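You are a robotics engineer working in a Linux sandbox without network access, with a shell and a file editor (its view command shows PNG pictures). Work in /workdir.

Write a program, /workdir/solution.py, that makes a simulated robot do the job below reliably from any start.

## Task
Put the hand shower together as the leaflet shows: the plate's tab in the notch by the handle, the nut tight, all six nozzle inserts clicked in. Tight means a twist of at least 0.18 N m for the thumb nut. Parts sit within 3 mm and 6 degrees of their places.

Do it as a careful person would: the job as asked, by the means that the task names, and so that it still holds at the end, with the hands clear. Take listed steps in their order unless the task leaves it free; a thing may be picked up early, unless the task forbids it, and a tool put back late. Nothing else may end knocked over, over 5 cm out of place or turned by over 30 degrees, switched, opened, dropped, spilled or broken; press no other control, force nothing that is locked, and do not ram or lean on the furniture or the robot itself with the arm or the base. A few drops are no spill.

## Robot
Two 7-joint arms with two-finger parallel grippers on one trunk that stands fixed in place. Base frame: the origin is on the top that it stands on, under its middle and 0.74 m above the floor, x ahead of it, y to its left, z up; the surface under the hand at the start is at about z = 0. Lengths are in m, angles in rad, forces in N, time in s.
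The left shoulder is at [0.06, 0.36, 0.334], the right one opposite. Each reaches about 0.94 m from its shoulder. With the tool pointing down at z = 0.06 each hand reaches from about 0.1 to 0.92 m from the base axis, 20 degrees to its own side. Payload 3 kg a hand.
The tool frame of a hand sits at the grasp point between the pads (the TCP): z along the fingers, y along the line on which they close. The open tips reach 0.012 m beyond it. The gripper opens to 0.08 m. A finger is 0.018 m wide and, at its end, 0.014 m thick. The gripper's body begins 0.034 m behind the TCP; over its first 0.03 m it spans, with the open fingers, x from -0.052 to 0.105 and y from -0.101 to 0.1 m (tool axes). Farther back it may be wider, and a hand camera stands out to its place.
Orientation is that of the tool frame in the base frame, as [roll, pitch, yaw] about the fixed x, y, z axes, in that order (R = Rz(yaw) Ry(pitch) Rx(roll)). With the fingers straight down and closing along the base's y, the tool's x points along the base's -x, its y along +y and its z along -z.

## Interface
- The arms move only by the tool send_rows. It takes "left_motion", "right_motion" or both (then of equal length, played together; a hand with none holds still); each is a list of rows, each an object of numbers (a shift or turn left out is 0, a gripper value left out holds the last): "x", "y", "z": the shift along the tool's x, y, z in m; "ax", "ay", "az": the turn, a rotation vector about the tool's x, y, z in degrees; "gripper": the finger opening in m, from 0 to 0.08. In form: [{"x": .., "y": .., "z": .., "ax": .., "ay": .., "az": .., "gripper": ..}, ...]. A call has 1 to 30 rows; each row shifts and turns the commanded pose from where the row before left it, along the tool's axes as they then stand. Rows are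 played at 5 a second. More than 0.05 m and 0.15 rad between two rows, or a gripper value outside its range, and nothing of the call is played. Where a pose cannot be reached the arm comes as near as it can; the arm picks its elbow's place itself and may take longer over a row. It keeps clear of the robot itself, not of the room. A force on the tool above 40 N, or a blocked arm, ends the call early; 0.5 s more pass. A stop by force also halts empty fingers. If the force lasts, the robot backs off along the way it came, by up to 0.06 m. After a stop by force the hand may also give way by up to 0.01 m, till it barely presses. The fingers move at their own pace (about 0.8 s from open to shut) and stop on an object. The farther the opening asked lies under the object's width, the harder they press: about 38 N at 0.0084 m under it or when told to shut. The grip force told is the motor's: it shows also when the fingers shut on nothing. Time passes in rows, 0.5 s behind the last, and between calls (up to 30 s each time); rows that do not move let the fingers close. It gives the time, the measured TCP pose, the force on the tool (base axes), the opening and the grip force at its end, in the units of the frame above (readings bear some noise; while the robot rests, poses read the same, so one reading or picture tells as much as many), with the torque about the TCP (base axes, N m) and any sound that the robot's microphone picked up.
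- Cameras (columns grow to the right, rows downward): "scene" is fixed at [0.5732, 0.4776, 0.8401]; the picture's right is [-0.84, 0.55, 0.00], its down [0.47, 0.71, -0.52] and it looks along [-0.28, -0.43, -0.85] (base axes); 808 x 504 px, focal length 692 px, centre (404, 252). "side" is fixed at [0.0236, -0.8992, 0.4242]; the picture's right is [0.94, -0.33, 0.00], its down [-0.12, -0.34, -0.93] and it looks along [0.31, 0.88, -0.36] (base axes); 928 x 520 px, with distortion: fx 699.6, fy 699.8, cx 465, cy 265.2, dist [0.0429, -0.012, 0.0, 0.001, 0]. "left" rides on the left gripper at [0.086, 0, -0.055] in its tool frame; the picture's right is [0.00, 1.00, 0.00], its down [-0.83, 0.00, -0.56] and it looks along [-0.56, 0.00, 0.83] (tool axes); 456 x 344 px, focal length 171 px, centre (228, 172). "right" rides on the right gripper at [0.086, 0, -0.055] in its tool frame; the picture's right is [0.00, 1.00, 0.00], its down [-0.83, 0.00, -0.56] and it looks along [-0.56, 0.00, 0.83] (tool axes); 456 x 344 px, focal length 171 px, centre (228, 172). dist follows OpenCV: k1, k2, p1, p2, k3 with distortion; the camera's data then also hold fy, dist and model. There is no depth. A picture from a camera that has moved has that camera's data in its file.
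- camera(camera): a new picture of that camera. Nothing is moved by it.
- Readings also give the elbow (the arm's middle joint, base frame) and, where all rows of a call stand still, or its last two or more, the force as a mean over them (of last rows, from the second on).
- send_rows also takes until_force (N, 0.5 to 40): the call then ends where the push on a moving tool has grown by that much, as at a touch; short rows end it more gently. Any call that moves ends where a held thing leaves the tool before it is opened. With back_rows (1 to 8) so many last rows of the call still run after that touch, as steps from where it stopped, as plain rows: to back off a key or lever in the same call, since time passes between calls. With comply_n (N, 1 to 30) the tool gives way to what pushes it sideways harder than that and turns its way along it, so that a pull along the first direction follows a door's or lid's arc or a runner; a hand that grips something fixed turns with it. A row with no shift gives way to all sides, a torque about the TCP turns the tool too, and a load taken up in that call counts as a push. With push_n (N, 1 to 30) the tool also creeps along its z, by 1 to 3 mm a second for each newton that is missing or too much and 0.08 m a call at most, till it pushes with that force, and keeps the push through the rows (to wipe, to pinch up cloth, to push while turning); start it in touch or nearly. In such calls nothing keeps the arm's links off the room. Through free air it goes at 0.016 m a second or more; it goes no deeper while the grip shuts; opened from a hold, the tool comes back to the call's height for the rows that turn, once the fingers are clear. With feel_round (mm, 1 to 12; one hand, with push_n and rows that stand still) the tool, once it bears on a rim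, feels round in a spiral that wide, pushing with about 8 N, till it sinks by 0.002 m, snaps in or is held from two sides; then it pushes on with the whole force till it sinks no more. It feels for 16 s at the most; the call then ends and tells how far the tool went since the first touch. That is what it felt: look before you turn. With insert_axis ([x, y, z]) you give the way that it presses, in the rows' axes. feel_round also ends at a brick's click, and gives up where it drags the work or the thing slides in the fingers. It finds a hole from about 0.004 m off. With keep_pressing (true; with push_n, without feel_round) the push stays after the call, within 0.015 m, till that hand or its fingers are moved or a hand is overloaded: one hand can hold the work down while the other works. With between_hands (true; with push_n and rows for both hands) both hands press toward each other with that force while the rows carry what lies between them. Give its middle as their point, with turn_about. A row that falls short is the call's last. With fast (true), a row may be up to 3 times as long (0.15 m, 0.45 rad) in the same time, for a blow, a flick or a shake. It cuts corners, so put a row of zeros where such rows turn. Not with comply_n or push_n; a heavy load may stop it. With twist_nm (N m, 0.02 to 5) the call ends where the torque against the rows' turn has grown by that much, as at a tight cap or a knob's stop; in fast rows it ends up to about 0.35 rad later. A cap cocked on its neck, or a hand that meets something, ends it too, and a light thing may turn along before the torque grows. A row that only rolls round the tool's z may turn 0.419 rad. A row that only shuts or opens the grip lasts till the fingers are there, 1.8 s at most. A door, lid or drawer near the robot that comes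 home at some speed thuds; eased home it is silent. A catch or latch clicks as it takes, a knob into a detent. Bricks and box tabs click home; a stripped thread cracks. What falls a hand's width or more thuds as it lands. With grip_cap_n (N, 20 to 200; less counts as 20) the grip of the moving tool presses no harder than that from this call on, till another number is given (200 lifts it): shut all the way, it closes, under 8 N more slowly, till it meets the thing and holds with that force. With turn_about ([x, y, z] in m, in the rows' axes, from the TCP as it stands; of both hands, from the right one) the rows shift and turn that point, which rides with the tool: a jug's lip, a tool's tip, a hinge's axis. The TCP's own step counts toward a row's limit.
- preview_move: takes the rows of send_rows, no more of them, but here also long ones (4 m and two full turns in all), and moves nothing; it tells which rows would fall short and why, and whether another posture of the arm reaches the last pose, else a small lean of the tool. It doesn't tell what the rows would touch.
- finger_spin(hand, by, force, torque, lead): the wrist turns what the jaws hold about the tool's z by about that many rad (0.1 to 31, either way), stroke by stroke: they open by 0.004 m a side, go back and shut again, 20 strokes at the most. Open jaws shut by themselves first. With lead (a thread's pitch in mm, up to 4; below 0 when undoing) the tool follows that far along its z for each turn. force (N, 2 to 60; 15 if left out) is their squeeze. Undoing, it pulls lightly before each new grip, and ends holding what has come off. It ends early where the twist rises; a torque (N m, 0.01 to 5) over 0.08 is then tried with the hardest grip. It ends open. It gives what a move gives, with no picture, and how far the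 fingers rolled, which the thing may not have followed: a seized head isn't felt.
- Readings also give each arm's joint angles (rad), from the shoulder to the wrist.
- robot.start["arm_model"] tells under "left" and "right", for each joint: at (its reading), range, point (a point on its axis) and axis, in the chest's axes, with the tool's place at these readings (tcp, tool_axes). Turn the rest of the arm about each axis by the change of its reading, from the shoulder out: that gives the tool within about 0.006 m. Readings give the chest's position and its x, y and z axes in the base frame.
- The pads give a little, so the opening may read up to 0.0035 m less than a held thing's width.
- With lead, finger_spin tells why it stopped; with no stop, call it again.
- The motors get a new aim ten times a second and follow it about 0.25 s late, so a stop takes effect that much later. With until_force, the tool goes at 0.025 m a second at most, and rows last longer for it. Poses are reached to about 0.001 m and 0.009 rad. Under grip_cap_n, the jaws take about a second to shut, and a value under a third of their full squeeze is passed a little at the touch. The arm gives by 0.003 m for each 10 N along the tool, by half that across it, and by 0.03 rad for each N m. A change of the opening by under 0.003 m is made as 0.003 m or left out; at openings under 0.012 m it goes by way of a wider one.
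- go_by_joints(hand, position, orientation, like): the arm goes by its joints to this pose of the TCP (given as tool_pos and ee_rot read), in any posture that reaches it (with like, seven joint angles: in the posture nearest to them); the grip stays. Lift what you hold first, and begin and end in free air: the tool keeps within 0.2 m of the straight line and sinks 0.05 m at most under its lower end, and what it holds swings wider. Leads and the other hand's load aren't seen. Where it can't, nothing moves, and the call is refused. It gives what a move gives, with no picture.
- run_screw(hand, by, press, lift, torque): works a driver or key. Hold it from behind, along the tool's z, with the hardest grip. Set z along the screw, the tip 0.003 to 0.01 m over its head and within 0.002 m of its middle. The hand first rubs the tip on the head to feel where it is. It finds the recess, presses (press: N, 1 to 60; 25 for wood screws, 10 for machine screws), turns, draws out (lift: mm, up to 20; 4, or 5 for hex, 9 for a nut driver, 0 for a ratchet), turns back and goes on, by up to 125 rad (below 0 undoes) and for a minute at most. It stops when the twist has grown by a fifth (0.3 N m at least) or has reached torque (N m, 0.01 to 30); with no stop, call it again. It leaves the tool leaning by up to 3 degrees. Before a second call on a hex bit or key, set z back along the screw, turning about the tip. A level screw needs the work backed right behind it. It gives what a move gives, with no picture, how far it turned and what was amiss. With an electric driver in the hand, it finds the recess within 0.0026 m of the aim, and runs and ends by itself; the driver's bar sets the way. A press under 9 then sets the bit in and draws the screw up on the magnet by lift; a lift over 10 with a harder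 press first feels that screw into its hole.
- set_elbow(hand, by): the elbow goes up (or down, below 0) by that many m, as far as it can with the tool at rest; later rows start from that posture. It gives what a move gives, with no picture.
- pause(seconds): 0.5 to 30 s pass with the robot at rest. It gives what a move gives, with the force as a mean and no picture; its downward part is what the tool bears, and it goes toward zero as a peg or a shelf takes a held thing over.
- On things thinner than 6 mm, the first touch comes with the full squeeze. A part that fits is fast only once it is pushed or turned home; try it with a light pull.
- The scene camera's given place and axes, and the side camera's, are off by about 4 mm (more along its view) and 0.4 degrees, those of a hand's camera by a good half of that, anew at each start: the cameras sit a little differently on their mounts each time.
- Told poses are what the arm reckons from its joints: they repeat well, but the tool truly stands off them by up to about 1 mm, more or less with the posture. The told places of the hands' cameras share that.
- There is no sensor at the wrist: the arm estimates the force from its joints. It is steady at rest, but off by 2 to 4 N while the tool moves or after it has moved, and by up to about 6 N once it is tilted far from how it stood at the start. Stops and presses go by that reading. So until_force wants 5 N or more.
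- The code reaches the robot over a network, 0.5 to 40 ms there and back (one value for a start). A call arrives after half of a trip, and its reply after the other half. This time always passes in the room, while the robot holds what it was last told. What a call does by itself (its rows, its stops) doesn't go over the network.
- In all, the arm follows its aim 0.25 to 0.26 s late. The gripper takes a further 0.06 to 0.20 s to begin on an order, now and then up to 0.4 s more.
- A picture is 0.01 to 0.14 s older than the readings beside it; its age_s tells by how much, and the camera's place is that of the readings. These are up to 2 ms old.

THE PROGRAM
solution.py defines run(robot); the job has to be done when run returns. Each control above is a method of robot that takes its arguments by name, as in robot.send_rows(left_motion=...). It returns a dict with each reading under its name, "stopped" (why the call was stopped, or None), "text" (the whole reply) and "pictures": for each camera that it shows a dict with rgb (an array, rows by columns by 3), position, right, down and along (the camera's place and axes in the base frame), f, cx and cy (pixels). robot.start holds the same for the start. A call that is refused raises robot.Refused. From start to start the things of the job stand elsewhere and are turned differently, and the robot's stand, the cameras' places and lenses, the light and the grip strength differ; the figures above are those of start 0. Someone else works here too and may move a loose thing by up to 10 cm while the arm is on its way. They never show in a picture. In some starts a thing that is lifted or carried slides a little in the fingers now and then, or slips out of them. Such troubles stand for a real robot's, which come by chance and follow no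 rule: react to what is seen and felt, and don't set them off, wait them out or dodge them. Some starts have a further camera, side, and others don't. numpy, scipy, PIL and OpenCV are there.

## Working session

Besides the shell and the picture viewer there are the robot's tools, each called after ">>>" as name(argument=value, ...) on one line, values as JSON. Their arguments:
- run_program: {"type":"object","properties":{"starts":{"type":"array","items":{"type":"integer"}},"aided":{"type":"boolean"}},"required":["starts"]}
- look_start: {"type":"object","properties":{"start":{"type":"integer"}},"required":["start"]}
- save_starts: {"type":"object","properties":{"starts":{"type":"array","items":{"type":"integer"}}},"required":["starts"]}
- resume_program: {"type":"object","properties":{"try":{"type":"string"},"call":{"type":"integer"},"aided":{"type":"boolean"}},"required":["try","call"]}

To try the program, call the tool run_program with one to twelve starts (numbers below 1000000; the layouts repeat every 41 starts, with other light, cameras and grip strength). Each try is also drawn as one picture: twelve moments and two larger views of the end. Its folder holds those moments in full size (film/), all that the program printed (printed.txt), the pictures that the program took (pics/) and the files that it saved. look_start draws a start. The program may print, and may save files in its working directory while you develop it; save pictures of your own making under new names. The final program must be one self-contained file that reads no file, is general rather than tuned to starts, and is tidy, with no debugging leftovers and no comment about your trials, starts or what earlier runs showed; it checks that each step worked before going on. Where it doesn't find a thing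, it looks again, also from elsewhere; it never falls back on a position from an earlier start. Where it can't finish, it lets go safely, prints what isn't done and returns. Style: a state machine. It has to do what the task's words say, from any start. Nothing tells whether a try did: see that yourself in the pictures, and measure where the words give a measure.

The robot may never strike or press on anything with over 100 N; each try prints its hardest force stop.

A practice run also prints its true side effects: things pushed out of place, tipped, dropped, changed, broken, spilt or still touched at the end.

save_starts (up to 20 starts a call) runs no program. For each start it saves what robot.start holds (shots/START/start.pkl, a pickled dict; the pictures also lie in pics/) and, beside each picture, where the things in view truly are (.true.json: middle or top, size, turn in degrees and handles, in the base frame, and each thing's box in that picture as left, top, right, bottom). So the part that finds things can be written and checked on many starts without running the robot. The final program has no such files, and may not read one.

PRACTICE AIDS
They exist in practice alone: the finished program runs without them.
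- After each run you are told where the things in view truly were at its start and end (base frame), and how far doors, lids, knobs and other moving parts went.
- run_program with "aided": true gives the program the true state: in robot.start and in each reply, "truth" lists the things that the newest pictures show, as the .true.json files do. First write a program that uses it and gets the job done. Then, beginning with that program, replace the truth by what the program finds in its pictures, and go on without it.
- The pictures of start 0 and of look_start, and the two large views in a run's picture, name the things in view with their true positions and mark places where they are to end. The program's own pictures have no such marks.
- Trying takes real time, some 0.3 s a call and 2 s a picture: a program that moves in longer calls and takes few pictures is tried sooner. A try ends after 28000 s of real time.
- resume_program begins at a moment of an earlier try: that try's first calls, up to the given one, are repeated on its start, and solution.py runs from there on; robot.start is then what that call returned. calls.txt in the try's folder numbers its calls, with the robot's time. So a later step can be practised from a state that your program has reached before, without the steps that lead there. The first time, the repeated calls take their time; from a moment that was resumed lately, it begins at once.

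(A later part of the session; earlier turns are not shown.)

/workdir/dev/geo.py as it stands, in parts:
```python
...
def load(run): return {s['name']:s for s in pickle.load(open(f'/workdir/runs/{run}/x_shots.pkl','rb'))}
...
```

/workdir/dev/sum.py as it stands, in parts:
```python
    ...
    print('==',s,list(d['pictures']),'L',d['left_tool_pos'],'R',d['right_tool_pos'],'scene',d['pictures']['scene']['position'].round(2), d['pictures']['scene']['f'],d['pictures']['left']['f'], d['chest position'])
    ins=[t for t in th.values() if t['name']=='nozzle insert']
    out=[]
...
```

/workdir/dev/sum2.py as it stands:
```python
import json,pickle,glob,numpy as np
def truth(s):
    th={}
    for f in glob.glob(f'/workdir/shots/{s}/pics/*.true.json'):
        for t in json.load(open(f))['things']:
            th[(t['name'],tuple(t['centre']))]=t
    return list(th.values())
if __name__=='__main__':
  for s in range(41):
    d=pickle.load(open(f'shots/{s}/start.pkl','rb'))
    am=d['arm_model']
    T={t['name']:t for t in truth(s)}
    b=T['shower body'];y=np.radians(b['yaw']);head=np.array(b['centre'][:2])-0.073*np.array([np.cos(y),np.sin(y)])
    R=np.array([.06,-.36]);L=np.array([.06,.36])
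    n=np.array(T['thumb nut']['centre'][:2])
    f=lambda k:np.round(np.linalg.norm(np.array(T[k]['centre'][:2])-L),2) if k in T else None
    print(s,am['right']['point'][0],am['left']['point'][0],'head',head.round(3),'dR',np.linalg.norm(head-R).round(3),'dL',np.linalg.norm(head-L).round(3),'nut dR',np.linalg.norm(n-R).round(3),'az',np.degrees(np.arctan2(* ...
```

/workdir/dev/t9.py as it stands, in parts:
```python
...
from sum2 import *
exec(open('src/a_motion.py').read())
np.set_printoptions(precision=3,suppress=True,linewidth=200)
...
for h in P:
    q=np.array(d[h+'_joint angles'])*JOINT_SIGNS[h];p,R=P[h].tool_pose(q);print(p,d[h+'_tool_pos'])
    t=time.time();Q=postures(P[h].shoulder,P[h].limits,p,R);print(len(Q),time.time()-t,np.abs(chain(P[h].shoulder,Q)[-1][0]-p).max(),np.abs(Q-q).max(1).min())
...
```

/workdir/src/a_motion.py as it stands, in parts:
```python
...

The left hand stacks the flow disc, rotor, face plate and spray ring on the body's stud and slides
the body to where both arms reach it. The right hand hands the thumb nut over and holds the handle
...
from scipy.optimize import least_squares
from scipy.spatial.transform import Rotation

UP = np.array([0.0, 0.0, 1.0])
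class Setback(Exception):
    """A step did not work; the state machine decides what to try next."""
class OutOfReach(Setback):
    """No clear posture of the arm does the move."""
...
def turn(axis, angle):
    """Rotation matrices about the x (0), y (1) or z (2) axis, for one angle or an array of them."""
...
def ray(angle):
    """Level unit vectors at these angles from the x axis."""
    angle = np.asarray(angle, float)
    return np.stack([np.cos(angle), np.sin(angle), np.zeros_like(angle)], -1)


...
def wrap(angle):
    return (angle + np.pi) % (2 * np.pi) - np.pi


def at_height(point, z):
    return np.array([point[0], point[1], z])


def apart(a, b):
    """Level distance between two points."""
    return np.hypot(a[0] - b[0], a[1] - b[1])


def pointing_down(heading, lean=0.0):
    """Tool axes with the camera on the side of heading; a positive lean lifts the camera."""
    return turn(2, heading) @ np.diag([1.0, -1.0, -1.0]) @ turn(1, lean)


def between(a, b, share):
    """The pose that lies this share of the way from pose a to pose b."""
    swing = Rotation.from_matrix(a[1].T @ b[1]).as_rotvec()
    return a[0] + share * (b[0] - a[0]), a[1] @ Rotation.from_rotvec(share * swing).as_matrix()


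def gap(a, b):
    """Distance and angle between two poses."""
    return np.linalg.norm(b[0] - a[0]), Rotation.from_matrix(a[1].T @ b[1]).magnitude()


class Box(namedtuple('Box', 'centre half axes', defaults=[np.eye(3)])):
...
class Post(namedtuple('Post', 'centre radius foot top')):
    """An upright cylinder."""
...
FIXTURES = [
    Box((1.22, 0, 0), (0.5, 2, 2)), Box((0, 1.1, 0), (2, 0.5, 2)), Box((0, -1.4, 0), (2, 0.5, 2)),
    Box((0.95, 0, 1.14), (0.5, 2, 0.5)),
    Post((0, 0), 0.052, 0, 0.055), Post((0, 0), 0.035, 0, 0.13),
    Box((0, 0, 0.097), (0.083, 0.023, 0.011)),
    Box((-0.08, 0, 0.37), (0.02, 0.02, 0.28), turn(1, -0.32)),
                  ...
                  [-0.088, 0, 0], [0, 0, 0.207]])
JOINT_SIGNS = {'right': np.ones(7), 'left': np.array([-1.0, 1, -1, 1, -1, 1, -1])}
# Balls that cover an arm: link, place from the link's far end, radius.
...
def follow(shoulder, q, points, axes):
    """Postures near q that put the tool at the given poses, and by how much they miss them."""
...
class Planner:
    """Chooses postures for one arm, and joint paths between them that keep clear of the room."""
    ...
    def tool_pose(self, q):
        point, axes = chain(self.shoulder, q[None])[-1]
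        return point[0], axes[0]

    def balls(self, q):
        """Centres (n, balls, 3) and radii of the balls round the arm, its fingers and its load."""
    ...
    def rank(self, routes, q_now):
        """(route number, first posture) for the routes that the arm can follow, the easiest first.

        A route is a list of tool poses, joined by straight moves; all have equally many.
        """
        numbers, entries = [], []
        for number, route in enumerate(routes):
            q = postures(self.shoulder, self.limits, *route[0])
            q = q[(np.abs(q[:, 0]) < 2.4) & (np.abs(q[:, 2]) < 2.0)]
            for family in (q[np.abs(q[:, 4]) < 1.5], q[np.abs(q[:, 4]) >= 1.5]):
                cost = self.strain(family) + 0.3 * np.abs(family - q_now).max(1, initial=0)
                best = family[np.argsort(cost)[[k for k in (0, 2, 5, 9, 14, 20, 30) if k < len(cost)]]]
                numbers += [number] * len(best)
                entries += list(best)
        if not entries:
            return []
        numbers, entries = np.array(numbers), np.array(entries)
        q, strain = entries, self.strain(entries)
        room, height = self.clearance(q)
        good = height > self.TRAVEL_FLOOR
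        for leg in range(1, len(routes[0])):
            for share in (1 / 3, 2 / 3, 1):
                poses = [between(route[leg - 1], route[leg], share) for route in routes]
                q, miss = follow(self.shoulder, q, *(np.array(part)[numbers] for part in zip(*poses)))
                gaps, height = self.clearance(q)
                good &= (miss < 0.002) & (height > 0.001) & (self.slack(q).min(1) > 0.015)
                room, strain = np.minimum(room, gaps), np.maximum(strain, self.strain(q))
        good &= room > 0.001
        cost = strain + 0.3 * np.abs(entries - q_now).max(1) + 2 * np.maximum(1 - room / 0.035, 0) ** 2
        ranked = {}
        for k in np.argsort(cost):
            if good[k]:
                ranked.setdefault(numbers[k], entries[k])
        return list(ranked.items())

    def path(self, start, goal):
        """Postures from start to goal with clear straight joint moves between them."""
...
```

View /workdir/dev/m.png

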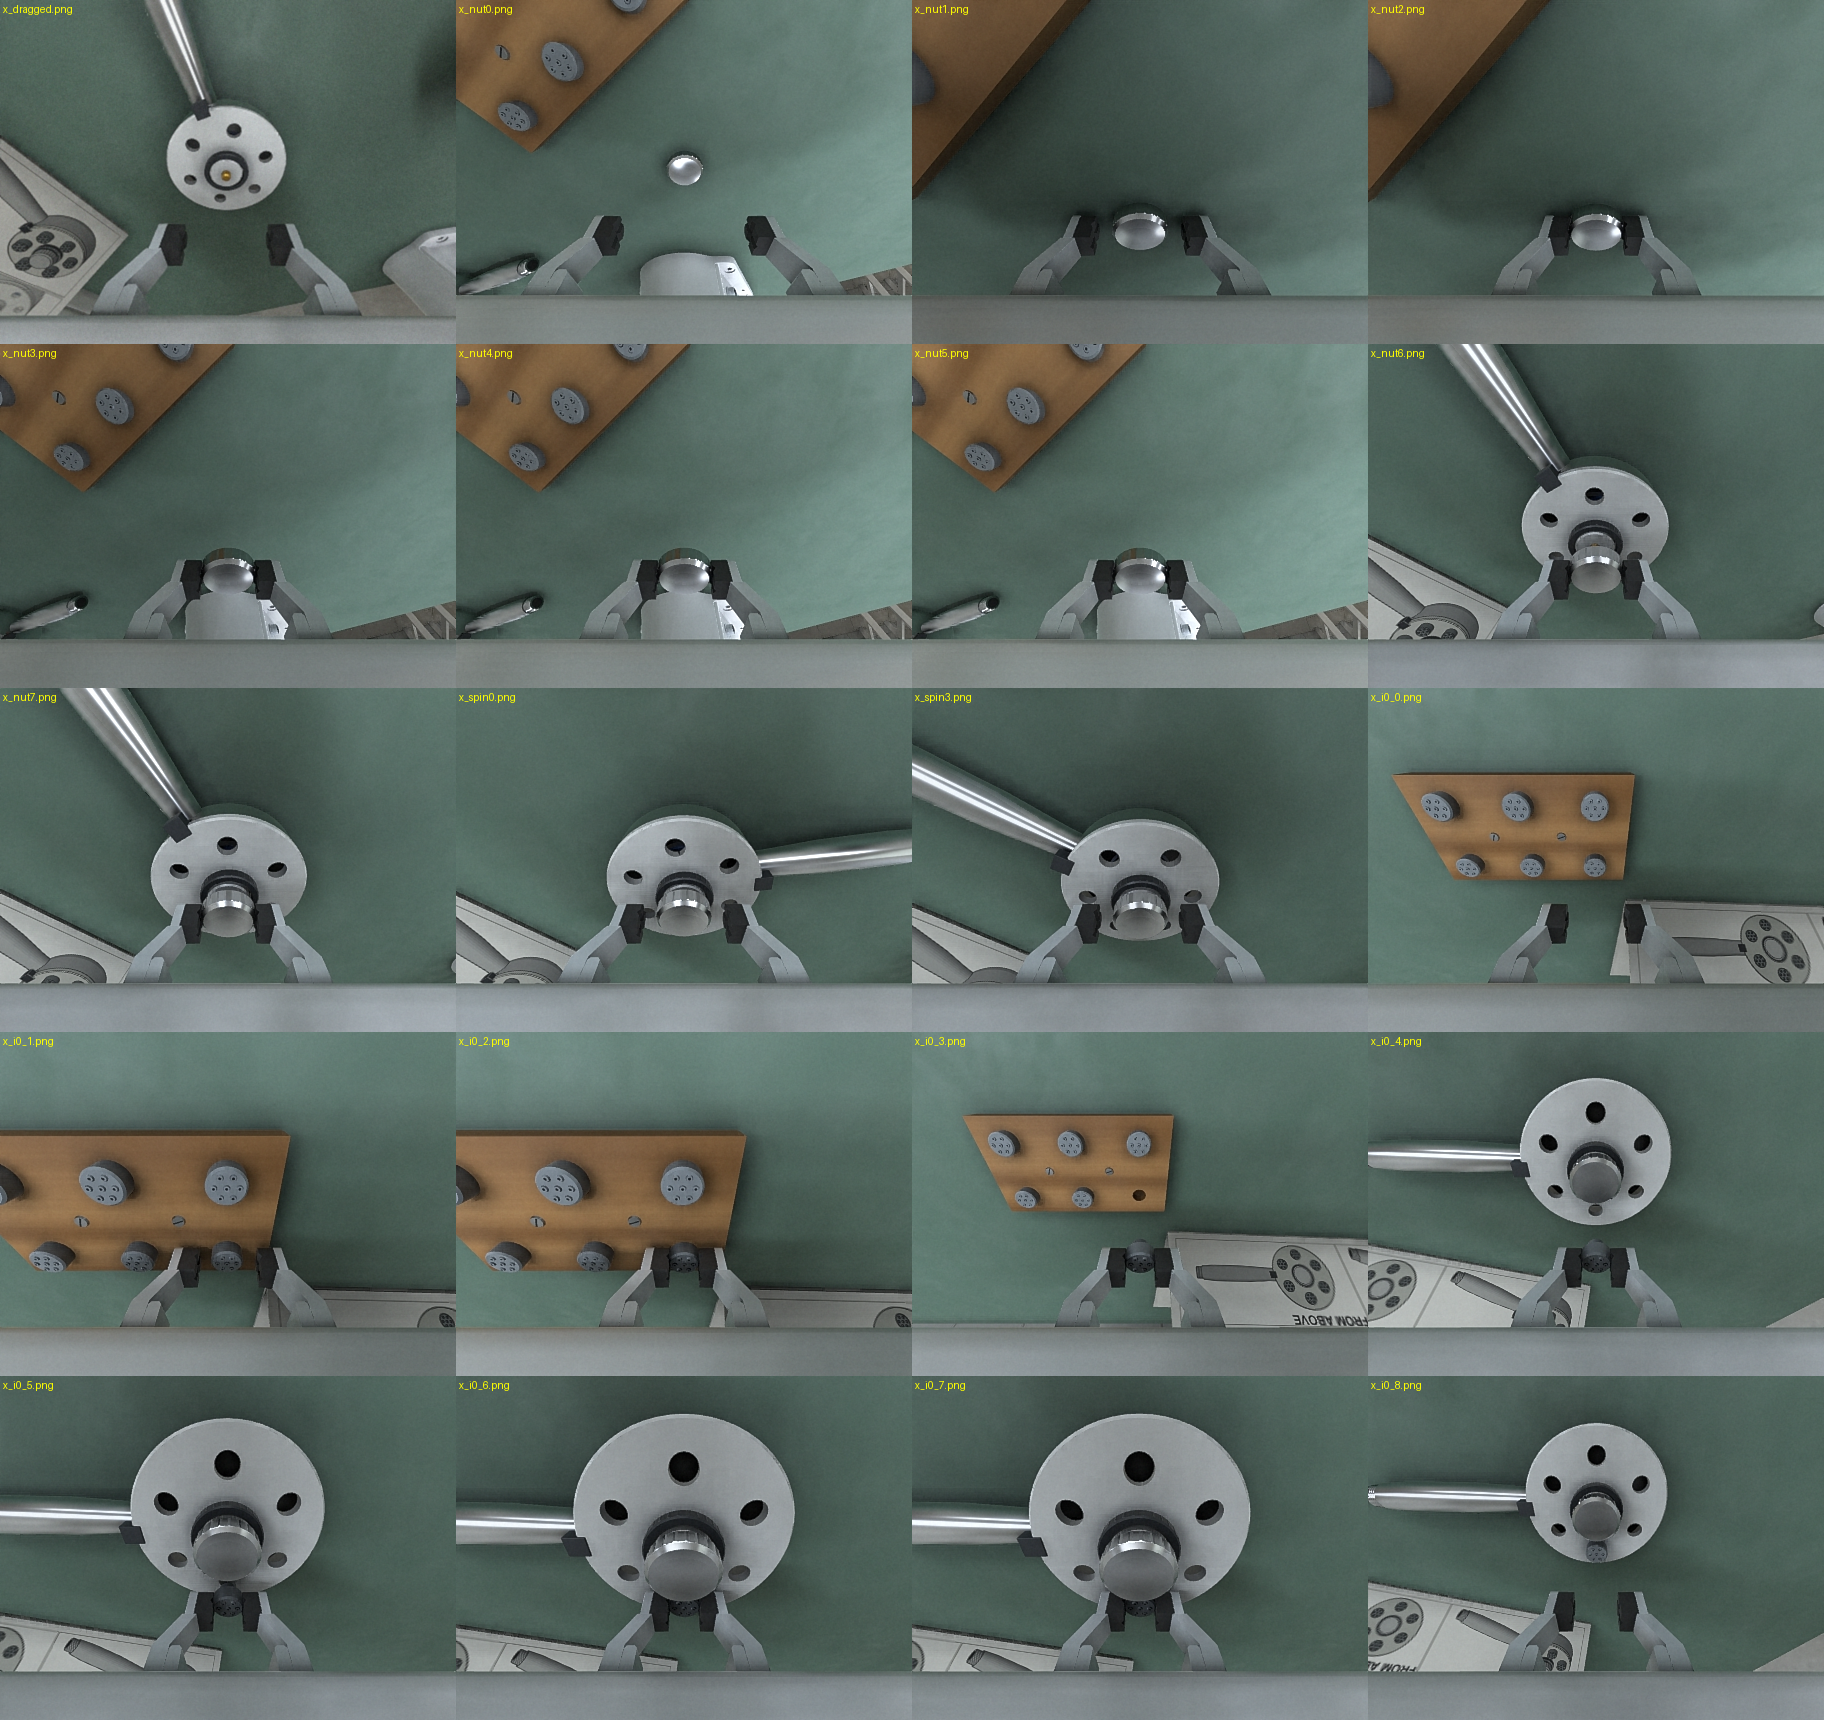

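```bash
cd /workdir; python3 - <<'E'
s=open('src/a_motion.py').read()
s=s.replace('''        """(route number, first posture) for the routes that the arm can follow, the easiest first.

        A route is a list of tool poses, joined by straight moves; all have equally many.
        """''','''        """{route number: (cost, first posture)} for the routes that the arm can follow.

        A route is a list of tool poses, joined by straight moves; all have equally many.
        """''')
s=s.replace('''        if not entries:
            return []
''','''        if not entries:
            return {}
''')
s=s.replace('''                ranked.setdefault(numbers[k], entries[k])
        return list(ranked.items())
''','''                ranked.setdefault(numbers[k], (cost[k], entries[k]))
        return ranked
''')
open('src/a_motion.py','w').write(s)
E
cat > src/c_arm.py <<'E'


# ---------------------------------------------------------------------------------------- arms

class Arm:
    """One arm with its gripper and camera. Both arms share the newest readings."""

    def __init__(self, robot, hand, readings):
        self.robot, self.hand, self.readings = robot, hand, readings
        self.planner = Planner(hand, robot.start['arm_model'][hand])
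        self.mount = np.zeros(6)    # how the camera sits off its told place
        self.load = None            # the part between the fingers

    @property
    def pose(self):
        axes = Rotation.from_euler('xyz', self.readings[f'{self.hand}_ee_rot']).as_matrix()
        return np.array(self.readings[f'{self.hand}_tool_pos']), axes

    @property
    def q(self):
        return np.array(self.readings[f'{self.hand}_joint angles']) * JOINT_SIGNS[self.hand]

    @property
    def width(self):
        return self.readings[f'{self.hand}_width']

    def call(self, control, **arguments):
        """Use a control of the robot, and notice if the load has left the fingers meanwhile."""
        try:
            reply = getattr(self.robot, control)(**arguments)
        except self.robot.Refused as refusal:
            raise OutOfReach(str(refusal)) from refusal
        self.readings.update(reply)
        if self.load and self.width < self.load.width - 0.006:
            lost, self.load = self.load, None
            raise Setback(f'the {lost.name} left the fingers')
        return reply

    def play(self, rows, **options):
        for first in range(0, len(rows), 30):
            reply = self.call('send_rows', **{f'{self.hand}_motion': rows[first:first + 30]}, **options)
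            if reply['stopped']:
                break
        return reply

    def rows_to(self, poses, step=0.03):
        rows, here = [], self.pose
        for pose in poses:
            start, (distance, angle) = here, gap(here, pose)
            count = int(max(distance / step, angle / 0.12)) + 1
            for k in range(count):
                there = between(start, pose, (k + 1) / count)
                shift = (there[0] - here[0]) @ here[1]
                swing = Rotation.from_matrix(here[1].T @ there[1]).as_rotvec(degrees=True)
                rows.append(dict(zip(('x', 'y', 'z', 'ax', 'ay', 'az'), map(float, [*shift, *swing]))))
                here = there
        return rows

    def reaches(self, poses):
        """Whether the robot itself finds these straight moves in reach."""
        reply = self.robot.preview_move(**{f'{self.hand}_motion': self.rows_to(poses, 0.05)[:30]})
        return 'every row is in reach' in reply['text']

    def move(self, pose, within=0.002):
        """Go straight through free air, and correct what is left of the way."""
        for _ in range(3):
            reply = self.play(self.rows_to([pose]))
            if reply['stopped']:
                raise Setback(reply['stopped'])
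            distance, angle = gap(self.pose, pose)
            if distance < within and angle < 0.02:
                return
        if distance > 0.003 or angle > 0.04:
            raise OutOfReach(f'the {self.hand} arm fell short')

    def feel(self, pose, force=10):
        """Go straight and slowly till the tool is there or meets something; true if it met."""
        return bool(self.play(self.rows_to([pose], 0.004), until_force=force)['stopped'])

    def travel(self, pose, q):
        """Go to a pose in posture q along a path that is clear of the room."""
        way = self.planner.path(self.q, q)
        stops = [posture for a, b in zip(way, way[1:])
                 for posture in np.linspace(a, b, 2 + int(np.abs(b - a).max() / 1.2))[1:]]
        halvings = 0
        while stops:
            point, axes = pose if len(stops) == 1 else self.planner.tool_pose(stops[0])
            try:
                reply = self.call('go_by_joints', hand=self.hand, position=point.tolist(),
                                  orientation=Rotation.from_matrix(axes).as_euler('xyz').tolist(),
                                  like=(stops[0] * JOINT_SIGNS[self.hand]).tolist())
            except OutOfReach:
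                halvings += 1
                if halvings > 6:
                    raise
                stops.insert(0, (self.q + stops[0]) / 2)
                continue
            if reply['stopped']:
                raise Setback(reply['stopped'])
            stops.pop(0)

    def open(self, opening):
        self.load = None
        if abs(self.width - opening) > 0.002:
            self.play([{'gripper': min(opening, 0.08)}])

    def shut(self, width):
        """Grip a thing of this width; true if the fingers have stopped on it."""
        self.play([{'gripper': 0.0}], grip_cap_n=40)
        return abs(self.width - width) < 0.003

    def look(self):
        picture = self.robot.camera(camera=self.hand)['pictures'][self.hand]
        return View(picture, self.mount, self.pose, self.width)
E
cat > src/d_job.py <<'E'


# ----------------------------------------------------------------------------------------- job

HEADINGS = np.radians(np.arange(0, 360, 15))
LEANS = np.radians([10, 18, 25, 30])
WORK_SPOT = np.array([0.27, 0.05, 0.0])     # both arms reach the head and its handle here
PARKING = {'left': np.array([0.28, 0.40, 0.30]), 'right': np.array([0.28, -0.58, 0.30])}
SURVEY_SPOTS = {'left': [(0.27, 0.22), (0.27, 0.02), (0.27, -0.18)],
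                'right': [(0.30, -0.25), (0.30, -0.45), (0.15, -0.56)]}
APPROACH = 0.075
NUT_PITCH_MM = 1.25
NUT_TORQUE = 0.3


def raised(pose, height):
    return pose[0] + height * UP, pose[1]


def backed(pose, distance):
    return pose[0] - distance * pose[1][:, 2], pose[1]


def grasp_pose(part, point, heading, lean=0.0):
    """The tool pose that holds a part standing at point, with the fingertips just off its base."""
    tips = 0.012 * (np.cos(lean) - 1) + 0.009 * abs(np.sin(lean))
    return point + (part.hold + tips) * UP - 0.016 * np.sin(lean) * ray(heading), pointing_down(heading, lean)


def view_pose(point, heading, height, lean=0.0):
    """The tool pose at this height whose camera has point well clear of the fingers and their load."""
    axes = pointing_down(heading, lean)
    camera = at_height(point, height + 0.055) + 0.15 * (height + 0.055 - point[2]) * ray(heading)
    return camera - axes @ CAMERA, axes


class Job:
    """The state machine. Each state is a method that returns the next state, or raises a Setback."""

    MOST_SETBACKS = 7

    def __init__(self, robot):
        readings = dict(robot.start)
        self.left, self.right = Arm(robot, 'left', readings), Arm(robot, 'right', readings)
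        self.to_fit = [DISC, ROTOR, PLATE, RING, NUT] + [INSERT] * 6
        self.places = {}            # where each loose part was last seen
        self.inserts = []           # the same for the inserts
        self.head = None            # the axis of the body's head, and its handle's direction
        self.leaflet = None
        self.empty_holes = list(HOLE_ANGLES)
        self.in_hand = None         # the load's place in the tool frame
        self.setbacks = 0
        self.random = np.random.default_rng(0)

    def run(self):
        state = self.start
        while state:
            try:
                state = state()
            except Setback as setback:
                print(f'{state.__name__}: {setback}')
                self.setbacks += 1
                state = self.recover(state) if self.setbacks <= self.MOST_SETBACKS else self.give_up()

    @property
    def part(self):
        return self.to_fit[0]

    @property
    def arm(self):
        """The arm that fits the present part."""
        return self.right if self.part is INSERT else self.left

    @property
    def head_shape(self):
        return BODY_SHAPE if PLATE in self.to_fit else HEAD_SHAPE

    # -- states

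    def start(self):
        for arm in (self.left, self.right):
            point, axes = arm.pose
            height = max(point[2], 0.32)
            arm.move((at_height(point, height), axes), 0.005)
            arm.move((np.array([min(point[0], 0.36), point[1], height]), axes), 0.005)
        self.park(self.right)
        return self.survey_left

    def survey_left(self):
        self.survey(self.left, [DISC, ROTOR, PLATE, RING])
        if not self.head:
            raise Setback('the shower body is not in sight')
        return self.calibrate_left

    def calibrate_left(self):
        self.search(self.left, PLATE)
        self.places[PLATE] = self.calibrate(self.left, PLATE.shape, self.places.pop(PLATE))
        return self.pick

    def pick(self):
        arm, part = self.arm, self.part
        self.search(arm, part)
        grasps = self.upright_grasps(arm, part)
        if not grasps:
            return self.bring_out
        self.take(arm, part, grasps)
        return self.click_in if part is INSERT else self.put_on_stud

    def bring_out(self):
        """Move a part that can't be taken from straight above to where it can."""
        self.relocate(self.arm, self.part, WORK_SPOT + (0, 0.1, 0))
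        return self.pick

    def put_on_stud(self):
        arm, part = self.arm, self.part
        seat = self.line_up(arm, part, lambda: self.head.point)
        arm.feel(raised(seat, -0.003), 8)
        if arm.pose[0][2] > seat[0][2] + 0.0025:
            arm.play([{}] * 3, push_n=8, feel_round=3)
        if arm.pose[0][2] > seat[0][2] + 0.0025:
            raise Setback(f'the {part.name} does not go down')
        if part is NUT:
            return self.screw_down
        self.let_go(arm, part.width + 0.008)
        return self.check

    def check(self):
        """Look whether the present part sits where it belongs."""
        arm, part = self.arm, self.part
        self.go_and_look(arm, self.head.point, 0.13)
        if not self.is_seated(arm.look(), part):
            self.places.pop(part, None)
            return self.pick
        print(f'{part.name} fitted')
        self.to_fit.pop(0)
        self.setbacks = 0
        if part is INSERT:
            self.empty_holes.pop(0)
        if not self.to_fit:
            return self.finish
        return {RING: self.slide_body, NUT: self.change_hands}.get(part, self.pick)

    def slide_body(self):
        arm = self.left
        self.find_head(arm)
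        if apart(self.head.point, WORK_SPOT) < 0.02:
            self.park(arm)
            return self.calibrate_right

        def route(heading):
            grip, end = (grasp_pose(RING, at_height(point, RING.seat + 0.001), heading)
                         for point in (self.head.point, WORK_SPOT))
            return [view_pose(self.head.point, heading, 0.13), raised(grip, 0.04), grip, end, raised(end, APPROACH)]

        arm.open(RING.width + 0.02)
        self.prepare(arm, leave_out='head')
        heading = self.enter(arm, route, HEADINGS)
        self.see_head(arm.look())
        _, above, grip, end, _ = route(heading)
        arm.move(above, 0.001)
        if arm.feel(grip) or not arm.shut(RING.width):
            raise Setback('no grip on the spray ring')
        arm.play(arm.rows_to([end], 0.008))
        self.head = Place(at_height(arm.pose[0], 0), self.head.yaw)
        self.let_go(arm, RING.width + 0.02)
        return self.slide_body

    def calibrate_right(self):
        self.head = self.calibrate(self.right, HEAD_SHAPE, self.head)
        return self.survey_right

    def survey_right(self):
        self.survey(self.right, [NUT, INSERT])
        return self.hand_over_nut

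    def hand_over_nut(self):
        self.relocate(self.right, NUT, self.head.point + (0.04, 0.14, 0))
        return self.hold_handle

    def hold_handle(self):
        arm = self.right
        self.find_head(arm)
        along = self.head.yaw

        def route(choice):
            side, lean = choice
            grip = (at_height(self.head.point + 0.16 * ray(along), 0.022),
                    pointing_down(along + side * np.pi, lean if side else -lean))
            return [backed(grip, APPROACH), grip]

        arm.open(0.055)
        self.prepare(arm, leave_out='head', also=[Post(self.head.point, 0.125, 0.085, 0.4)])
        grip = route(self.enter(arm, route, [(side, lean) for side in (0, 1) for lean in (0.3, 0.45, 0.6, 0.8)]))[1]
        if arm.feel(grip) or not arm.shut(HANDLE_WIDTH):
            raise Setback('no grip on the handle')
        return self.pick

    def screw_down(self):
        arm = self.left
        arm.load = None
        for _ in range(3):
            reply = arm.call('finger_spin', hand='left', by=25, force=15, torque=NUT_TORQUE, lead=NUT_PITCH_MM)
            print(reply['text'])
            if reply['stopped']:
                break
        self.let_go(arm, NUT.width + 0.02)
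        return self.check

    def change_hands(self):
        self.park(self.left)
        self.let_go(self.right, 0.055)
        return self.pick

    def click_in(self):
        arm = self.right
        seat = self.line_up(arm, INSERT, lambda: self.hole(self.empty_holes[0]))
        arm.feel(raised(seat, -0.002), 8)
        if arm.pose[0][2] > seat[0][2] + 0.004:
            raise Setback('the insert does not enter its hole')
        reply = arm.play([{}] * 8, push_n=25)
        print(reply['text'])
        if 'snap' not in reply['text']:
            raise Setback('the insert did not click')
        self.let_go(arm, INSERT.width + 0.009)
        return self.check

    def finish(self):
        self.park(self.right)
        print('The hand shower is put together.')

    def recover(self, state):
        """Get the hand that was at work into free air, and choose the state to go on with."""
        arm = self.arm if state in (self.pick, self.bring_out, self.put_on_stud, self.click_in, self.check,
                                    self.screw_down, self.survey_left, self.calibrate_left,
                                    self.slide_body) else self.right
        if arm.pose[0][2] < 0.09:
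            if not arm.load:
                arm.open(arm.width + 0.01)
            arm.move(backed(arm.pose, 0.06))
        if state in (self.put_on_stud, self.click_in) and not arm.load:
            return self.check
        return state

    def give_up(self):
        print('Not done:', ', '.join(part.name for part in self.to_fit))

    # -- moving

    def prepare(self, arm, leave_out=None, also=()):
        """Tell an arm's planner what is in the way now."""
        obstacles = FIXTURES + [leaflet_box(self.leaflet)] + list(also)
        obstacles += [Post(place.point, part.radius, 0, place.point[2] + part.height)
                      for part, place in self.places.items() if part is not leave_out]
        if leave_out is not INSERT:
            obstacles += [Post(place.point, 0.033, 0, 0.023) for place in self.inserts]
        if self.head and leave_out != 'head':
            point, yaw = self.head
            obstacles += [Post(point, 0.056, 0, 0.035 if PLATE in self.to_fit else 0.05), Post(point, 0.017, 0, 0.06),
                          Box(at_height(point + 0.13 * ray(yaw), 0.016), (0.075, 0.014, 0.016), turn(2, yaw))]
        other = self.right if arm is self.left else self.left
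        centres, radii = other.planner.balls(other.q[None])
        arm.planner.obstacles, arm.planner.other_arm = obstacles, (centres[0], radii)
        arm.planner.opening, arm.planner.load_radius = arm.width, arm.load.radius if arm.load else 0

    def ranked(self, arm, route, choices):
        """(cost, choice, first posture) for the choices whose route the arm can follow."""
        found = arm.planner.rank([route(choice) for choice in choices], arm.q)
        return [(cost, choices[k], q) for k, (cost, q) in found.items()]

    def enter(self, arm, route, choices=None, options=None):
        """Travel to the start of the easiest route; after setbacks, others get their turn."""
        options = options or self.ranked(arm, route, choices)
        chance = self.random.uniform(0, 0.5 * self.setbacks, len(options))
        for k in np.argsort([option[0] for option in options] + chance)[:4]:
            _, choice, q = options[k]
            first, *rest = route(choice)
            try:
                arm.travel(first, q)
            except OutOfReach:
                continue
            if not rest or arm.reaches(rest):
                return choice
        raise OutOfReach(f'the {arm.hand} arm finds no way there')

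    def park(self, arm):
        self.prepare(arm)
        self.enter(arm, lambda heading: [(PARKING[arm.hand], pointing_down(heading))], HEADINGS)

    def let_go(self, arm, opening):
        arm.open(opening)
        arm.move(backed(arm.pose, APPROACH), 0.005)

    def upright_grasps(self, arm, part):
        """The ways to take a part from straight above. The plate has to end with its tab at the handle."""
        place = self.place_of(part)
        arm.open(part.width + 0.02)
        self.prepare(arm, leave_out=part)
        grasps = self.ranked(arm, self.grasp_route(part, place), [(heading, 0.0) for heading in HEADINGS])
        if part is not PLATE or not grasps:
            return grasps
        self.prepare(arm, leave_out='head')
        turned = [heading + self.head.yaw - place.yaw for _, (heading, _), _ in grasps]
        onward = arm.planner.rank([self.fit_route(part, self.head.point)(heading) for heading in turned], arm.q)
        return [(grasps[k][0] + cost, *grasps[k][1:]) for k, (cost, _) in onward.items()]

    def grasp_route(self, part, place):
        def route(choice):
            grasp = grasp_pose(part, place.point, *choice)
            return [backed(grasp, APPROACH), grasp]
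        return route

    def fit_route(self, part, point):
        def route(heading):
            seat = grasp_pose(part, at_height(point, part.seat), heading)
            poses = [view_pose(self.head.point, heading, 0.15), raised(seat, 0.065 - part.seat), seat]
            if part is NUT:
                poses += [(seat[0], pointing_down(heading + swing)) for swing in (-0.8, -1.6, -0.8, 0, 0.5)]
            return poses
        return route

    def take(self, arm, part, grasps):
        """Grasp a part after a close look at it, and lift it."""
        expected = self.place_of(part)
        self.prepare(arm, leave_out=part)
        choice = self.enter(arm, self.grasp_route(part, expected), options=grasps)
        place = sight(arm.look(), part.shape, expected, 0.02)
        self.forget(part)
        if not place:
            raise Setback(f'the {part.name} is no longer there')
        self.remember(part, place)
        if apart(place.point, expected.point) > 0.012:
            raise Setback(f'the {part.name} has moved')
        entry, grasp = self.grasp_route(part, place)(choice)
        arm.move(backed(grasp, 0.04), 0.0006)
        if arm.feel(grasp) or gap(arm.pose, grasp)[0] > 0.003:
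            raise Setback(f'the fingers do not get round the {part.name}')
        point, axes = arm.pose
        if not arm.shut(part.width):
            raise Setback(f'no grip on the {part.name}')
        self.forget(part)
        arm.load = part
        self.in_hand = Place((place.point - point) @ axes * (1, 0, 1), place.yaw - choice[0])
        arm.move(entry, 0.005)
        return choice

    def relocate(self, arm, part, near):
        """Move a part to a free spot near this point, leaning the hand as far as that takes."""
        self.search(arm, part)
        arm.open(part.width + 0.02)
        self.prepare(arm, leave_out=part)
        for lean in [0.0, *LEANS]:
            grasps = self.ranked(arm, self.grasp_route(part, self.place_of(part)),
                                 [(heading, side * lean) for heading in HEADINGS for side in (1, -1)])
            if grasps:
                break
        else:
            raise OutOfReach(f'the {part.name} is out of reach')
        _, lean = self.take(arm, part, grasps)
        self.prepare(arm)
        spots = near + np.mgrid[-0.1:0.11:0.02, -0.2:0.21:0.02, :1].reshape(3, -1).T
        room = np.min([obstacle.distance(spots + 0.005 * UP) for obstacle in arm.planner.obstacles], axis=0)
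        spot = spots[np.argmax(np.minimum(room, part.radius + 0.07) - 0.1 * np.linalg.norm(spots - near, axis=1))]
        route = self.grasp_route(part, Place(spot, 0))
        choice = self.enter(arm, route, [(heading, lean) for heading in HEADINGS])
        entry, down = route(choice)
        arm.move(raised(down, 0.02))
        arm.feel(raised(down, -0.001), 6)
        self.let_go(arm, part.width + 0.02)
        self.remember(part, Place(spot, choice[0] + self.in_hand.yaw))

    def line_up(self, arm, part, target):
        """Bring the load just over its seat after a look at both; gives the tool's pose at the seat."""
        if part is PLATE:
            headings = [self.head.yaw - self.in_hand.yaw]
        elif part is INSERT:
            outward = self.head.yaw + self.empty_holes[0]
            headings = [outward, outward + np.pi]
        else:
            headings = HEADINGS
        self.prepare(arm, leave_out='head')
        heading = self.enter(arm, self.fit_route(part, target()), headings)
        view, yaw_before = arm.look(), self.head.yaw
        self.see_head(view)
        point, axes = arm.pose
        expected = Place(point + axes @ self.in_hand.point, heading + self.in_hand.yaw)
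        held = sight_in_hand(view, part, expected) or expected
        self.in_hand = Place((held.point - point) @ axes, held.yaw - heading)
        heading = self.head.yaw - self.in_hand.yaw if part is PLATE else heading + self.head.yaw - yaw_before
        axes = pointing_down(heading)
        seat = at_height(target(), part.seat) - axes @ self.in_hand.point, axes
        arm.move(raised(seat, 0.065 - part.seat))
        arm.move(raised(seat, part.entry + 0.003 - part.seat), 0.0003)
        return seat

    # -- looking

    def place_of(self, part):
        return self.inserts[0] if part is INSERT else self.places[part]

    def remember(self, part, place):
        if part is INSERT:
            self.inserts = [place] + [old for old in self.inserts if apart(old.point, place.point) > 0.015]
        else:
            self.places[part] = place

    def forget(self, part):
        if part is INSERT:
            self.inserts.pop(0)
        else:
            del self.places[part]

    def knows(self, part):
        return bool(self.inserts) if part is INSERT else part in self.places

    def hole(self, angle):
        return self.head.point + HOLE_CIRCLE * ray(self.head.yaw + angle)

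    def go_and_look(self, arm, point, height, headings=HEADINGS):
        self.prepare(arm)
        self.enter(arm, lambda heading: [view_pose(point, heading, height)], headings)

    def survey(self, arm, parts, enough=lambda: False):
        """Look over this arm's side of the table, each time from other directions."""
        arm.open(0.08)
        views = []
        for spot in SURVEY_SPOTS[arm.hand]:
            across = np.pi / 2 + self.random.uniform(-0.4, 0.4) * self.setbacks
            try:
                self.go_and_look(arm, at_height(spot, 0), 0.22, across + np.array([0, np.pi, 0.4, np.pi - 0.4]))
            except OutOfReach:
                continue
            views.append(arm.look())
            for part in parts:
                for place in scan(views, part.shape, 6 if part is INSERT else 1):
                    self.remember(part, place)
            if enough():
                break
        if arm is self.left and not enough():
            self.head = next(iter(scan(views, self.head_shape)), self.head)
            self.leaflet = find_leaflet(views) or self.leaflet

    def search(self, arm, part):
        if not self.knows(part):
            self.survey(arm, [part], lambda: self.knows(part))
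        if not self.knows(part):
            raise Setback(f'the {part.name} is not in sight')

    def see_head(self, view):
        """Measure the head anew; if it has moved, plans made for its old place are void."""
        before = self.head
        self.head = sight(view, self.head_shape, before, 0.12) or before
        if self.head is before:
            raise Setback('the shower head is not where it was')
        if apart(self.head.point, before.point) > 0.015 or abs(wrap(self.head.yaw - before.yaw)) > 0.3:
            raise Setback('the shower head has moved')

    def find_head(self, arm):
        self.go_and_look(arm, self.head.point, 0.16)
        self.head = sight(arm.look(), self.head_shape, self.head, 0.12) or self.head

    def is_seated(self, view, part):
        head = sight(view, HEAD_SHAPE if part is PLATE else self.head_shape, self.head, 0.03)
        if not head:
            return False
        self.head = head
        point = self.hole(self.empty_holes[0]) if part is INSERT else head.point
        seen = sight(view, part.shape, Place(at_height(point, part.seat), head.yaw), 0.004)
        return bool(seen)

    def calibrate(self, arm, shape, place):
        """Find how the camera sits on the hand from views all round the face plate; gives its place."""
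        arm.open(0.08)
        views = []
        for heading, height in ((np.pi, 0.16), (1.0, 0.09), (np.pi, 0.06), (-1.0, 0.09)):
            self.go_and_look(arm, place.point, height + shape.top, heading + np.array([0, -0.3, 0.3, -0.6, 0.6]))
            views.append(arm.look())
            place = sight(views[-1], shape, place, 0.03)
            if not place:
                raise Setback('the face plate is no longer there')
        arm.mount, place = fit_mount(views, shape, place)
        return place


def run(robot):
    Job(robot).run()
E
cat > src/b_stub.py <<'E'


# --------------------------------------------------------------------------------------- parts
Place = namedtuple('Place', 'point yaw')
Shape = namedtuple('Shape', 'name top')
Part = namedtuple('Part', 'name radius height width hold entry seat shape')
DISC = Part('flow disc', 0.027, 0.009, 0.053, 0.0135, 0.057, 0.012, Shape('flow disc', 0.009))
ROTOR = Part('rotor', 0.014, 0.012, 0.027, 0.0135, 0.057, 0.021, Shape('rotor', 0.012))
PLATE = Part('face plate', 0.058, 0.019, 0.028, 0.023, 0.057, 0.030, Shape('face plate', 0.01))
RING = Part('spray ring', 0.0203, 0.008, 0.040, 0.0135, 0.057, 0.040, Shape('spray ring', 0.008))
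NUT = Part('thumb nut', 0.017, 0.012, 0.033, 0.0135, 0.058, 0.056, Shape('thumb nut', 0.012))
INSERT = Part('nozzle insert', 0.01, 0.017, 0.0185, 0.0215, 0.042, 0.032, Shape('nozzle insert', 0.017))
BODY_SHAPE, HEAD_SHAPE = Shape('shower body', 0.035), Shape('shower body', 0.04001)
HOLE_ANGLES = np.radians([30, 90, 150, 210, 270, 330])
HOLE_CIRCLE = 0.038
HANDLE_WIDTH = 0.026
CAMERA = np.array([0.086, 0, -0.055])


def leaflet_box(foot):
    """The leaning leaflet and the space behind it; till it is found, all that it might take up."""
    point, yaw = foot or Place(np.array([0.41, -0.12, 0]), 0.0)
    axes = turn(2, yaw) @ turn(1, 0.484)
    return Box(point + axes @ (0.1, 0, 0.15), (0.1, 0.21 if foot else 0.42, 0.152), axes)


TRUTH = []


class View:
    def __init__(self, picture, mount, pose, width):
        self.picture, self.pose, self.width, self.truth = picture, pose, width, list(TRUTH)


def true_places(view, name):
    out = []
    for t in view.truth:
        if t['name'] == name:
            yaw = np.radians(t['yaw'])
            back = {'shower body': 0.073, 'face plate': 0.0035}.get(name, 0)
            p = at_height(np.array(t['centre']) - back * ray(yaw), t['foot_top_z'][0])
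            if name == 'leaflet':
                yaw += np.pi / 2
                p = p - 0.0965 * ray(yaw)
            out.append(Place(p, yaw))
    return out


def sight(view, shape, guess, reach):
    near = [p for p in true_places(view, shape.name) if apart(p.point, guess.point) < reach
            and abs(p.point[2] - guess.point[2]) < 0.009]
    return min(near, key=lambda p: apart(p.point, guess.point)) if near else None


def sight_in_hand(view, part, guess):
    return sight(view, part.shape, guess, 0.015)


def scan(views, shape, most=1):
    return [p for v in views for p in true_places(v, shape.name) if p.point[2] < 0.01]


def find_leaflet(views):
    return next(iter(scan(views, Shape('leaflet', 0))), None)


def fit_mount(views, shape, place):
    return np.zeros(6), place
E
cat > src/z_dev.py <<'E'


# ---- development hooks
import pickle, time
np.set_printoptions(precision=4, suppress=True, linewidth=200)
LOG = []
STATE = ['']
_run = run


def run(robot):
    global JOB
    real_camera = robot.camera

    def look(self):
        reply = real_camera(camera=self.hand)
        if 'TRUTH' in globals():
            TRUTH[:] = reply.get('truth', [])
        picture = reply['pictures'][self.hand]
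        import inspect
        stack = [f.function for f in inspect.stack()[1:5]]
        if picture is not None:
            LOG.append(dict(n=len(LOG), hand=self.hand, pic=picture, pose=self.pose, width=self.width, stack=stack,
                            truth=reply.get('truth'), load=self.load and self.load.name, t=self.readings['t'],
                            part=JOB.to_fit[0].name if JOB.to_fit else None, left=len(JOB.to_fit), mount=self.mount))
            with open('x_log.pkl', 'ab') as f:
                pickle.dump(LOG[-1], f)
            LOG[-1] = None
            print(f'      look {len(LOG) - 1} {stack[:2]} t={self.readings["t"]}')
        if self.load and reply.get('truth'):
            p, R = self.pose
            near = [t for t in reply['truth'] if t['name'] == self.load.name and t['centre'][2] > 0.06]
            for t in near:
                print('      in hand', ((np.array(t['centre']) - p) @ R * 1e3).round(1), 'tilt', t['tilt'], 'yaw', t['yaw'], 'w', self.width)
        return View(picture, self.mount, self.pose, self.width)
    Arm.look = look
    real_call = Arm.call

    def call(self, control, **arguments):
        before = self.readings.get('text')
        try:
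            return real_call(self, control, **arguments)
        except OutOfReach as e:
            print('      refused', control, str(e)[:150])
            raise
        finally:
            text = self.readings.get('text') or ''
            if text is not before:
                notes = [l for l in text.split('\n') if l and not l.startswith(('left_', 'right_', 'chest', 't:', 'left joints', 'right joints'))]
                if notes:
                    print('      note', self.hand, control, self.readings['t'], self.pose[0], self.readings[self.hand + '_force'], 'w', self.width, [n[:330] for n in notes])
    Arm.call = call
    for name in ('start survey_left calibrate_left pick bring_out put_on_stud check slide_body calibrate_right survey_right '
                 'hand_over_nut hold_handle screw_down change_hands click_in finish').split():
        def wrap_state(f, name=name):
            def g(self):
                print(f'== {name} {self.to_fit[0].name if self.to_fit else ""} t={self.left.readings["t"]} cpu={time.process_time():.0f}')
                return f(self)
            g.__name__ = name
            return g
        if hasattr(Job, name) and not hasattr(getattr(Job, name), 'wrapped'):
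            setattr(Job, name, wrap_state(getattr(Job, name)))
            getattr(Job, name).wrapped = True
    JOB = Job(robot)
    JOB.run()
E
cat > dev/fake.py <<'E'
# kinematic stand-in for the robot, to exercise planning and the state machine offline
import sys,time,io,contextlib,traceback;sys.path.insert(0,'/workdir/dev')
from sum2 import truth
import pickle,numpy as np
def build():
    G={}
    exec(compile(''.join(open(f'/workdir/src/{f}.py').read() for f in ('a_motion','b_stub','c_arm','d_job')),'sol','exec'),G);return G
class Fake:
    class Refused(Exception):pass
    def __init__(s,G,n):
        s.G=G;d=pickle.load(open(f'/workdir/shots/{n}/start.pkl','rb'));s.start=d
        s.T=[dict(t) for t in truth(n)]
        if not any(t['name']=='flow disc' for t in s.T): s.T.append(dict(name='flow disc',centre=[.13,-.05,.005],yaw=0,tilt=0,foot_top_z=[0,.009]))
        ins=[t for t in s.T if t['name']=='nozzle insert']
        if len(ins)<6:
            s.T=[t for t in s.T if t not in ins];x=min(t['centre'][0] for t in ins) if ins else .349;y=max(t['centre'][1] for t in ins) if ins else -.3
            s.T+=[dict(name='nozzle insert',centre=[x+.052*i,y-.055*j,.015],yaw=0,tilt=0,foot_top_z=[.006,.023]) for i in(0,1) for j in(0,1,2)]
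        s.P={h:G['Planner'](h,d['arm_model'][h]) for h in('left','right')}
        s.q={h:np.array(d[h+'_joint angles'])*G['JOINT_SIGNS'][h] for h in s.P};s.w={h:.08 for h in s.P};s.held={h:None for h in s.P};s.t=0;s.calls=0;s.pics=0
    def reply(s,text='',stopped=None):
        r=dict(t=round(s.t,1),text=text,stopped=stopped);s.calls+=1
        for h in s.P:
            p,R=s.P[h].tool_pose(s.q[h]);r[h+'_tool_pos']=p;r[h+'_ee_rot']=s.G['Rotation'].from_matrix(R).as_euler('xyz');r[h+'_width']=s.w[h];r[h+'_joint angles']=s.q[h]*s.G['JOINT_SIGNS'][h];r[h+'_force']=[0,0,0]
        return r
    def setq(s,h,q):
        p0,R0=s.P[h].tool_pose(s.q[h]);s.q[h]=q;p,R=s.P[h].tool_pose(q);t=s.held[h]
        if t:
            group=[t]
            if t['name']=='spray ring' and t.get('on'): group=[u for u in s.T if u.get('on') or u['name']=='shower body']
            for u in group:
                c0=np.array(u['centre']);c=p+R@R0.T@(c0-p0) if len(group)==1 else c0+(p-p0)*[1,1,0];u['centre']=c;u['foot_top_z']=[z+c[2]-c0[2] for z in u['foot_top_z']]
                if len(group)==1:D=R@R0.T;u['yaw']+=np.degrees(np.arctan2(D[1,0],D[0,0]))
    def send_rows(s,left_motion=None,right_motion=None,until_force=None,push_n=None,**k):
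        G=s.G;h='left' if left_motion else 'right';p,R=s.P[h].tool_pose(s.q[h]);s.t+=1
        for r in left_motion or right_motion:
            s.t+=.2;p=p+R@[r.get(a,0) for a in'xyz'];R=R@G['Rotation'].from_rotvec([r.get(a,0) for a in('ax','ay','az')],degrees=True).as_matrix()
            q,m=G['follow'](s.P[h].shoulder,s.q[h][None],p[None],R[None]);s.setq(h,np.clip(q[0],*s.P[h].limits.T))
            if 'gripper' in r:
                s.t+=1
                if r['gripper']>0:
                    s.w[h]=r['gripper']
                    if s.held[h] and s.held[h]['centre'][2]>.012 and s.held[h]['foot_top_z'][0]>.008:s.held[h]['on']=True
                    s.held[h]=None
                else:
                    c=[t for t in s.T if np.hypot(*(np.array(t['centre'])-p)[:2])<.012 and abs(t['centre'][2]-p[2])<.02 and not(t.get('on') and t['name']!='spray ring')]
                    if c:s.held[h]=c[0];s.w[h]={p.name:p.width for p in(G[k] for k in('DISC','ROTOR','PLATE','RING','NUT','INSERT'))}[c[0]['name']]
                    else:s.w[h]=.026 if h=='right' else 0
        return s.reply('heard: snap' if push_n else '')
    def go_by_joints(s,hand,position,orientation,like):
        G=s.G;q,m=G['follow'](s.P[hand].shoulder,(np.array(like)*G['JOINT_SIGNS'][hand])[None],np.array([position]),G['Rotation'].from_euler('xyz',orientation).as_matrix()[None])
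        s.t+=1+np.abs(q[0]-s.q[hand]).max()/.75;s.setq(hand,q[0]);return s.reply()
    def preview_move(s,**k):return dict(text='every row is in reach')
    def finger_spin(s,hand,**k):
        s.held[hand]['on']=True;s.held[hand]=None;s.t+=170;s.w[hand]=.042;r=s.reply('',"the twist rose");r['fingers rolled']=30;return r
    def camera(s,camera):
        s.G['TRUTH'][:]=[dict(t) for t in s.T];s.pics+=1;return dict(pictures={camera:None},truth=s.G['TRUTH'])
if __name__=='__main__':
    G=build()
    for n in map(int,sys.argv[1:]):
        r=Fake(G,n);out=io.StringIO();t=time.time()
        with contextlib.redirect_stdout(out):
            try:G['run'](r)
            except Exception:traceback.print_exc(file=out)
        L=[l for l in out.getvalue().split('\n') if l and 'fitted' not in l and 'snap' not in l]
        print(n,f'cpu {time.time()-t:.0f} sim {r.t:.0f} calls {r.calls} pics {r.pics}',L,flush=True)
E
export OMP_NUM_THREADS=1; python3 dev/fake.py 0 1
```

```text
0 cpu 5 sim 276 calls 136 pics 39 ['hold_handle: the right arm finds no way there', 'hold_handle: the right arm finds no way there', 'hold_handle: the right arm finds no way there', 'hold_handle: the right arm finds no way there', 'hold_handle: the right arm finds no way there', 'hold_handle: the right arm finds no way there', 'hold_handle: the right arm finds no way there', 'hold_handle: the right arm finds no way there', 'Not done: thumb nut, nozzle insert, nozzle insert, nozzle insert, nozzle insert, nozzle insert, nozzle insert']
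1 cpu 6 sim 627 calls 234 pics 52 ['The hand shower is put together.']
```

```bash
cd /workdir; export OMP_NUM_THREADS=1; (python3 dev/fake.py $(seq 2 21) > /tmp/a.txt &  python3 dev/fake.py $(seq 22 40) > /tmp/b.txt; wait); cat /tmp/a.txt /tmp/b.txt | cut -c1-250
```

```text
2 cpu 8 sim 649 calls 242 pics 52 ['The hand shower is put together.']
3 cpu 5 sim 627 calls 231 pics 52 ['The hand shower is put together.']
4 cpu 4 sim 632 calls 231 pics 52 ['The hand shower is put together.']
5 cpu 8 sim 664 calls 249 pics 53 ['The hand shower is put together.']
6 cpu 7 sim 650 calls 245 pics 52 ['The hand shower is put together.']
7 cpu 4 sim 230 calls 116 pics 38 ['hold_handle: the right arm finds no way there', 'hold_handle: the right arm finds no way there', 'hold_handle: the right arm finds no way there', 'hold_handle: the right arm finds no way there', 'hold_handle: the r
8 cpu 5 sim 616 calls 227 pics 52 ['The hand shower is put together.']
9 cpu 8 sim 681 calls 256 pics 53 ['The hand shower is put together.']
10 cpu 5 sim 255 calls 129 pics 39 ['hold_handle: the right arm finds no way there', 'hold_handle: the right arm finds no way there', 'hold_handle: the right arm finds no way there', 'hold_handle: the right arm finds no way there', 'hold_handle: the 
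11 cpu 3 sim 643 calls 240 pics 52 ['The hand shower is put together.']
12 cpu 4 sim 620 calls 227 pics 52 ['The hand shower is put together.']
13 cpu 10 sim 736 calls 282 pics 54 ['The hand shower is put together.']
14 cpu 8 sim 668 calls 254 pics 53 ['The hand shower is put together.']
15 cpu 6 sim 649 calls 243 pics 52 ['The hand shower is put together.']
16 cpu 7 sim 637 calls 240 pics 52 ['The hand shower is put together.']
17 cpu 6 sim 637 calls 236 pics 52 ['The hand shower is put together.']
18 cpu 3 sim 629 calls 233 pics 52 ['The hand shower is put together.']
19 cpu 8 sim 656 calls 247 pics 53 ['The hand shower is put together.']
20 cpu 8 sim 662 calls 249 pics 53 ['The hand shower is put together.']
21 cpu 6 sim 660 calls 248 pics 52 ['The hand shower is put together.']
22 cpu 7 sim 644 calls 240 pics 52 ['The hand shower is put together.']
23 cpu 5 sim 627 calls 231 pics 52 ['The hand shower is put together.']
24 cpu 5 sim 658 calls 247 pics 53 ['The hand shower is put together.']
25 cpu 7 sim 629 calls 234 pics 52 ['The hand shower is put together.']
26 cpu 6 sim 632 calls 232 pics 52 ['The hand shower is put together.']
27 cpu 4 sim 246 calls 122 pics 38 ['hold_handle: the right arm finds no way there', 'hold_handle: the right arm finds no way there', 'hold_handle: the right arm finds no way there', 'hold_handle: the right arm finds no way there', 'hold_handle: the 
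28 cpu 7 sim 640 calls 238 pics 52 ['The hand shower is put together.']
29 cpu 6 sim 629 calls 231 pics 52 ['The hand shower is put together.']
30 cpu 7 sim 661 calls 248 pics 53 ['The hand shower is put together.']
31 cpu 4 sim 633 calls 234 pics 52 ['The hand shower is put together.']
32 cpu 7 sim 657 calls 245 pics 53 ['The hand shower is put together.']
33 cpu 6 sim 621 calls 229 pics 52 ['The hand shower is put together.']
34 cpu 6 sim 649 calls 242 pics 52 ['The hand shower is put together.']
35 cpu 7 sim 637 calls 236 pics 52 ['The hand shower is put together.']
36 cpu 7 sim 618 calls 226 pics 52 ['The hand shower is put together.']
37 cpu 7 sim 646 calls 241 pics 52 ['The hand shower is put together.']
38 cpu 5 sim 669 calls 254 pics 53 ['The hand shower is put together.']
39 cpu 8 sim 666 calls 250 pics 53 ['The hand shower is put together.']
40 cpu 8 sim 694 calls 263 pics 53 ['The hand shower is put together.']
```

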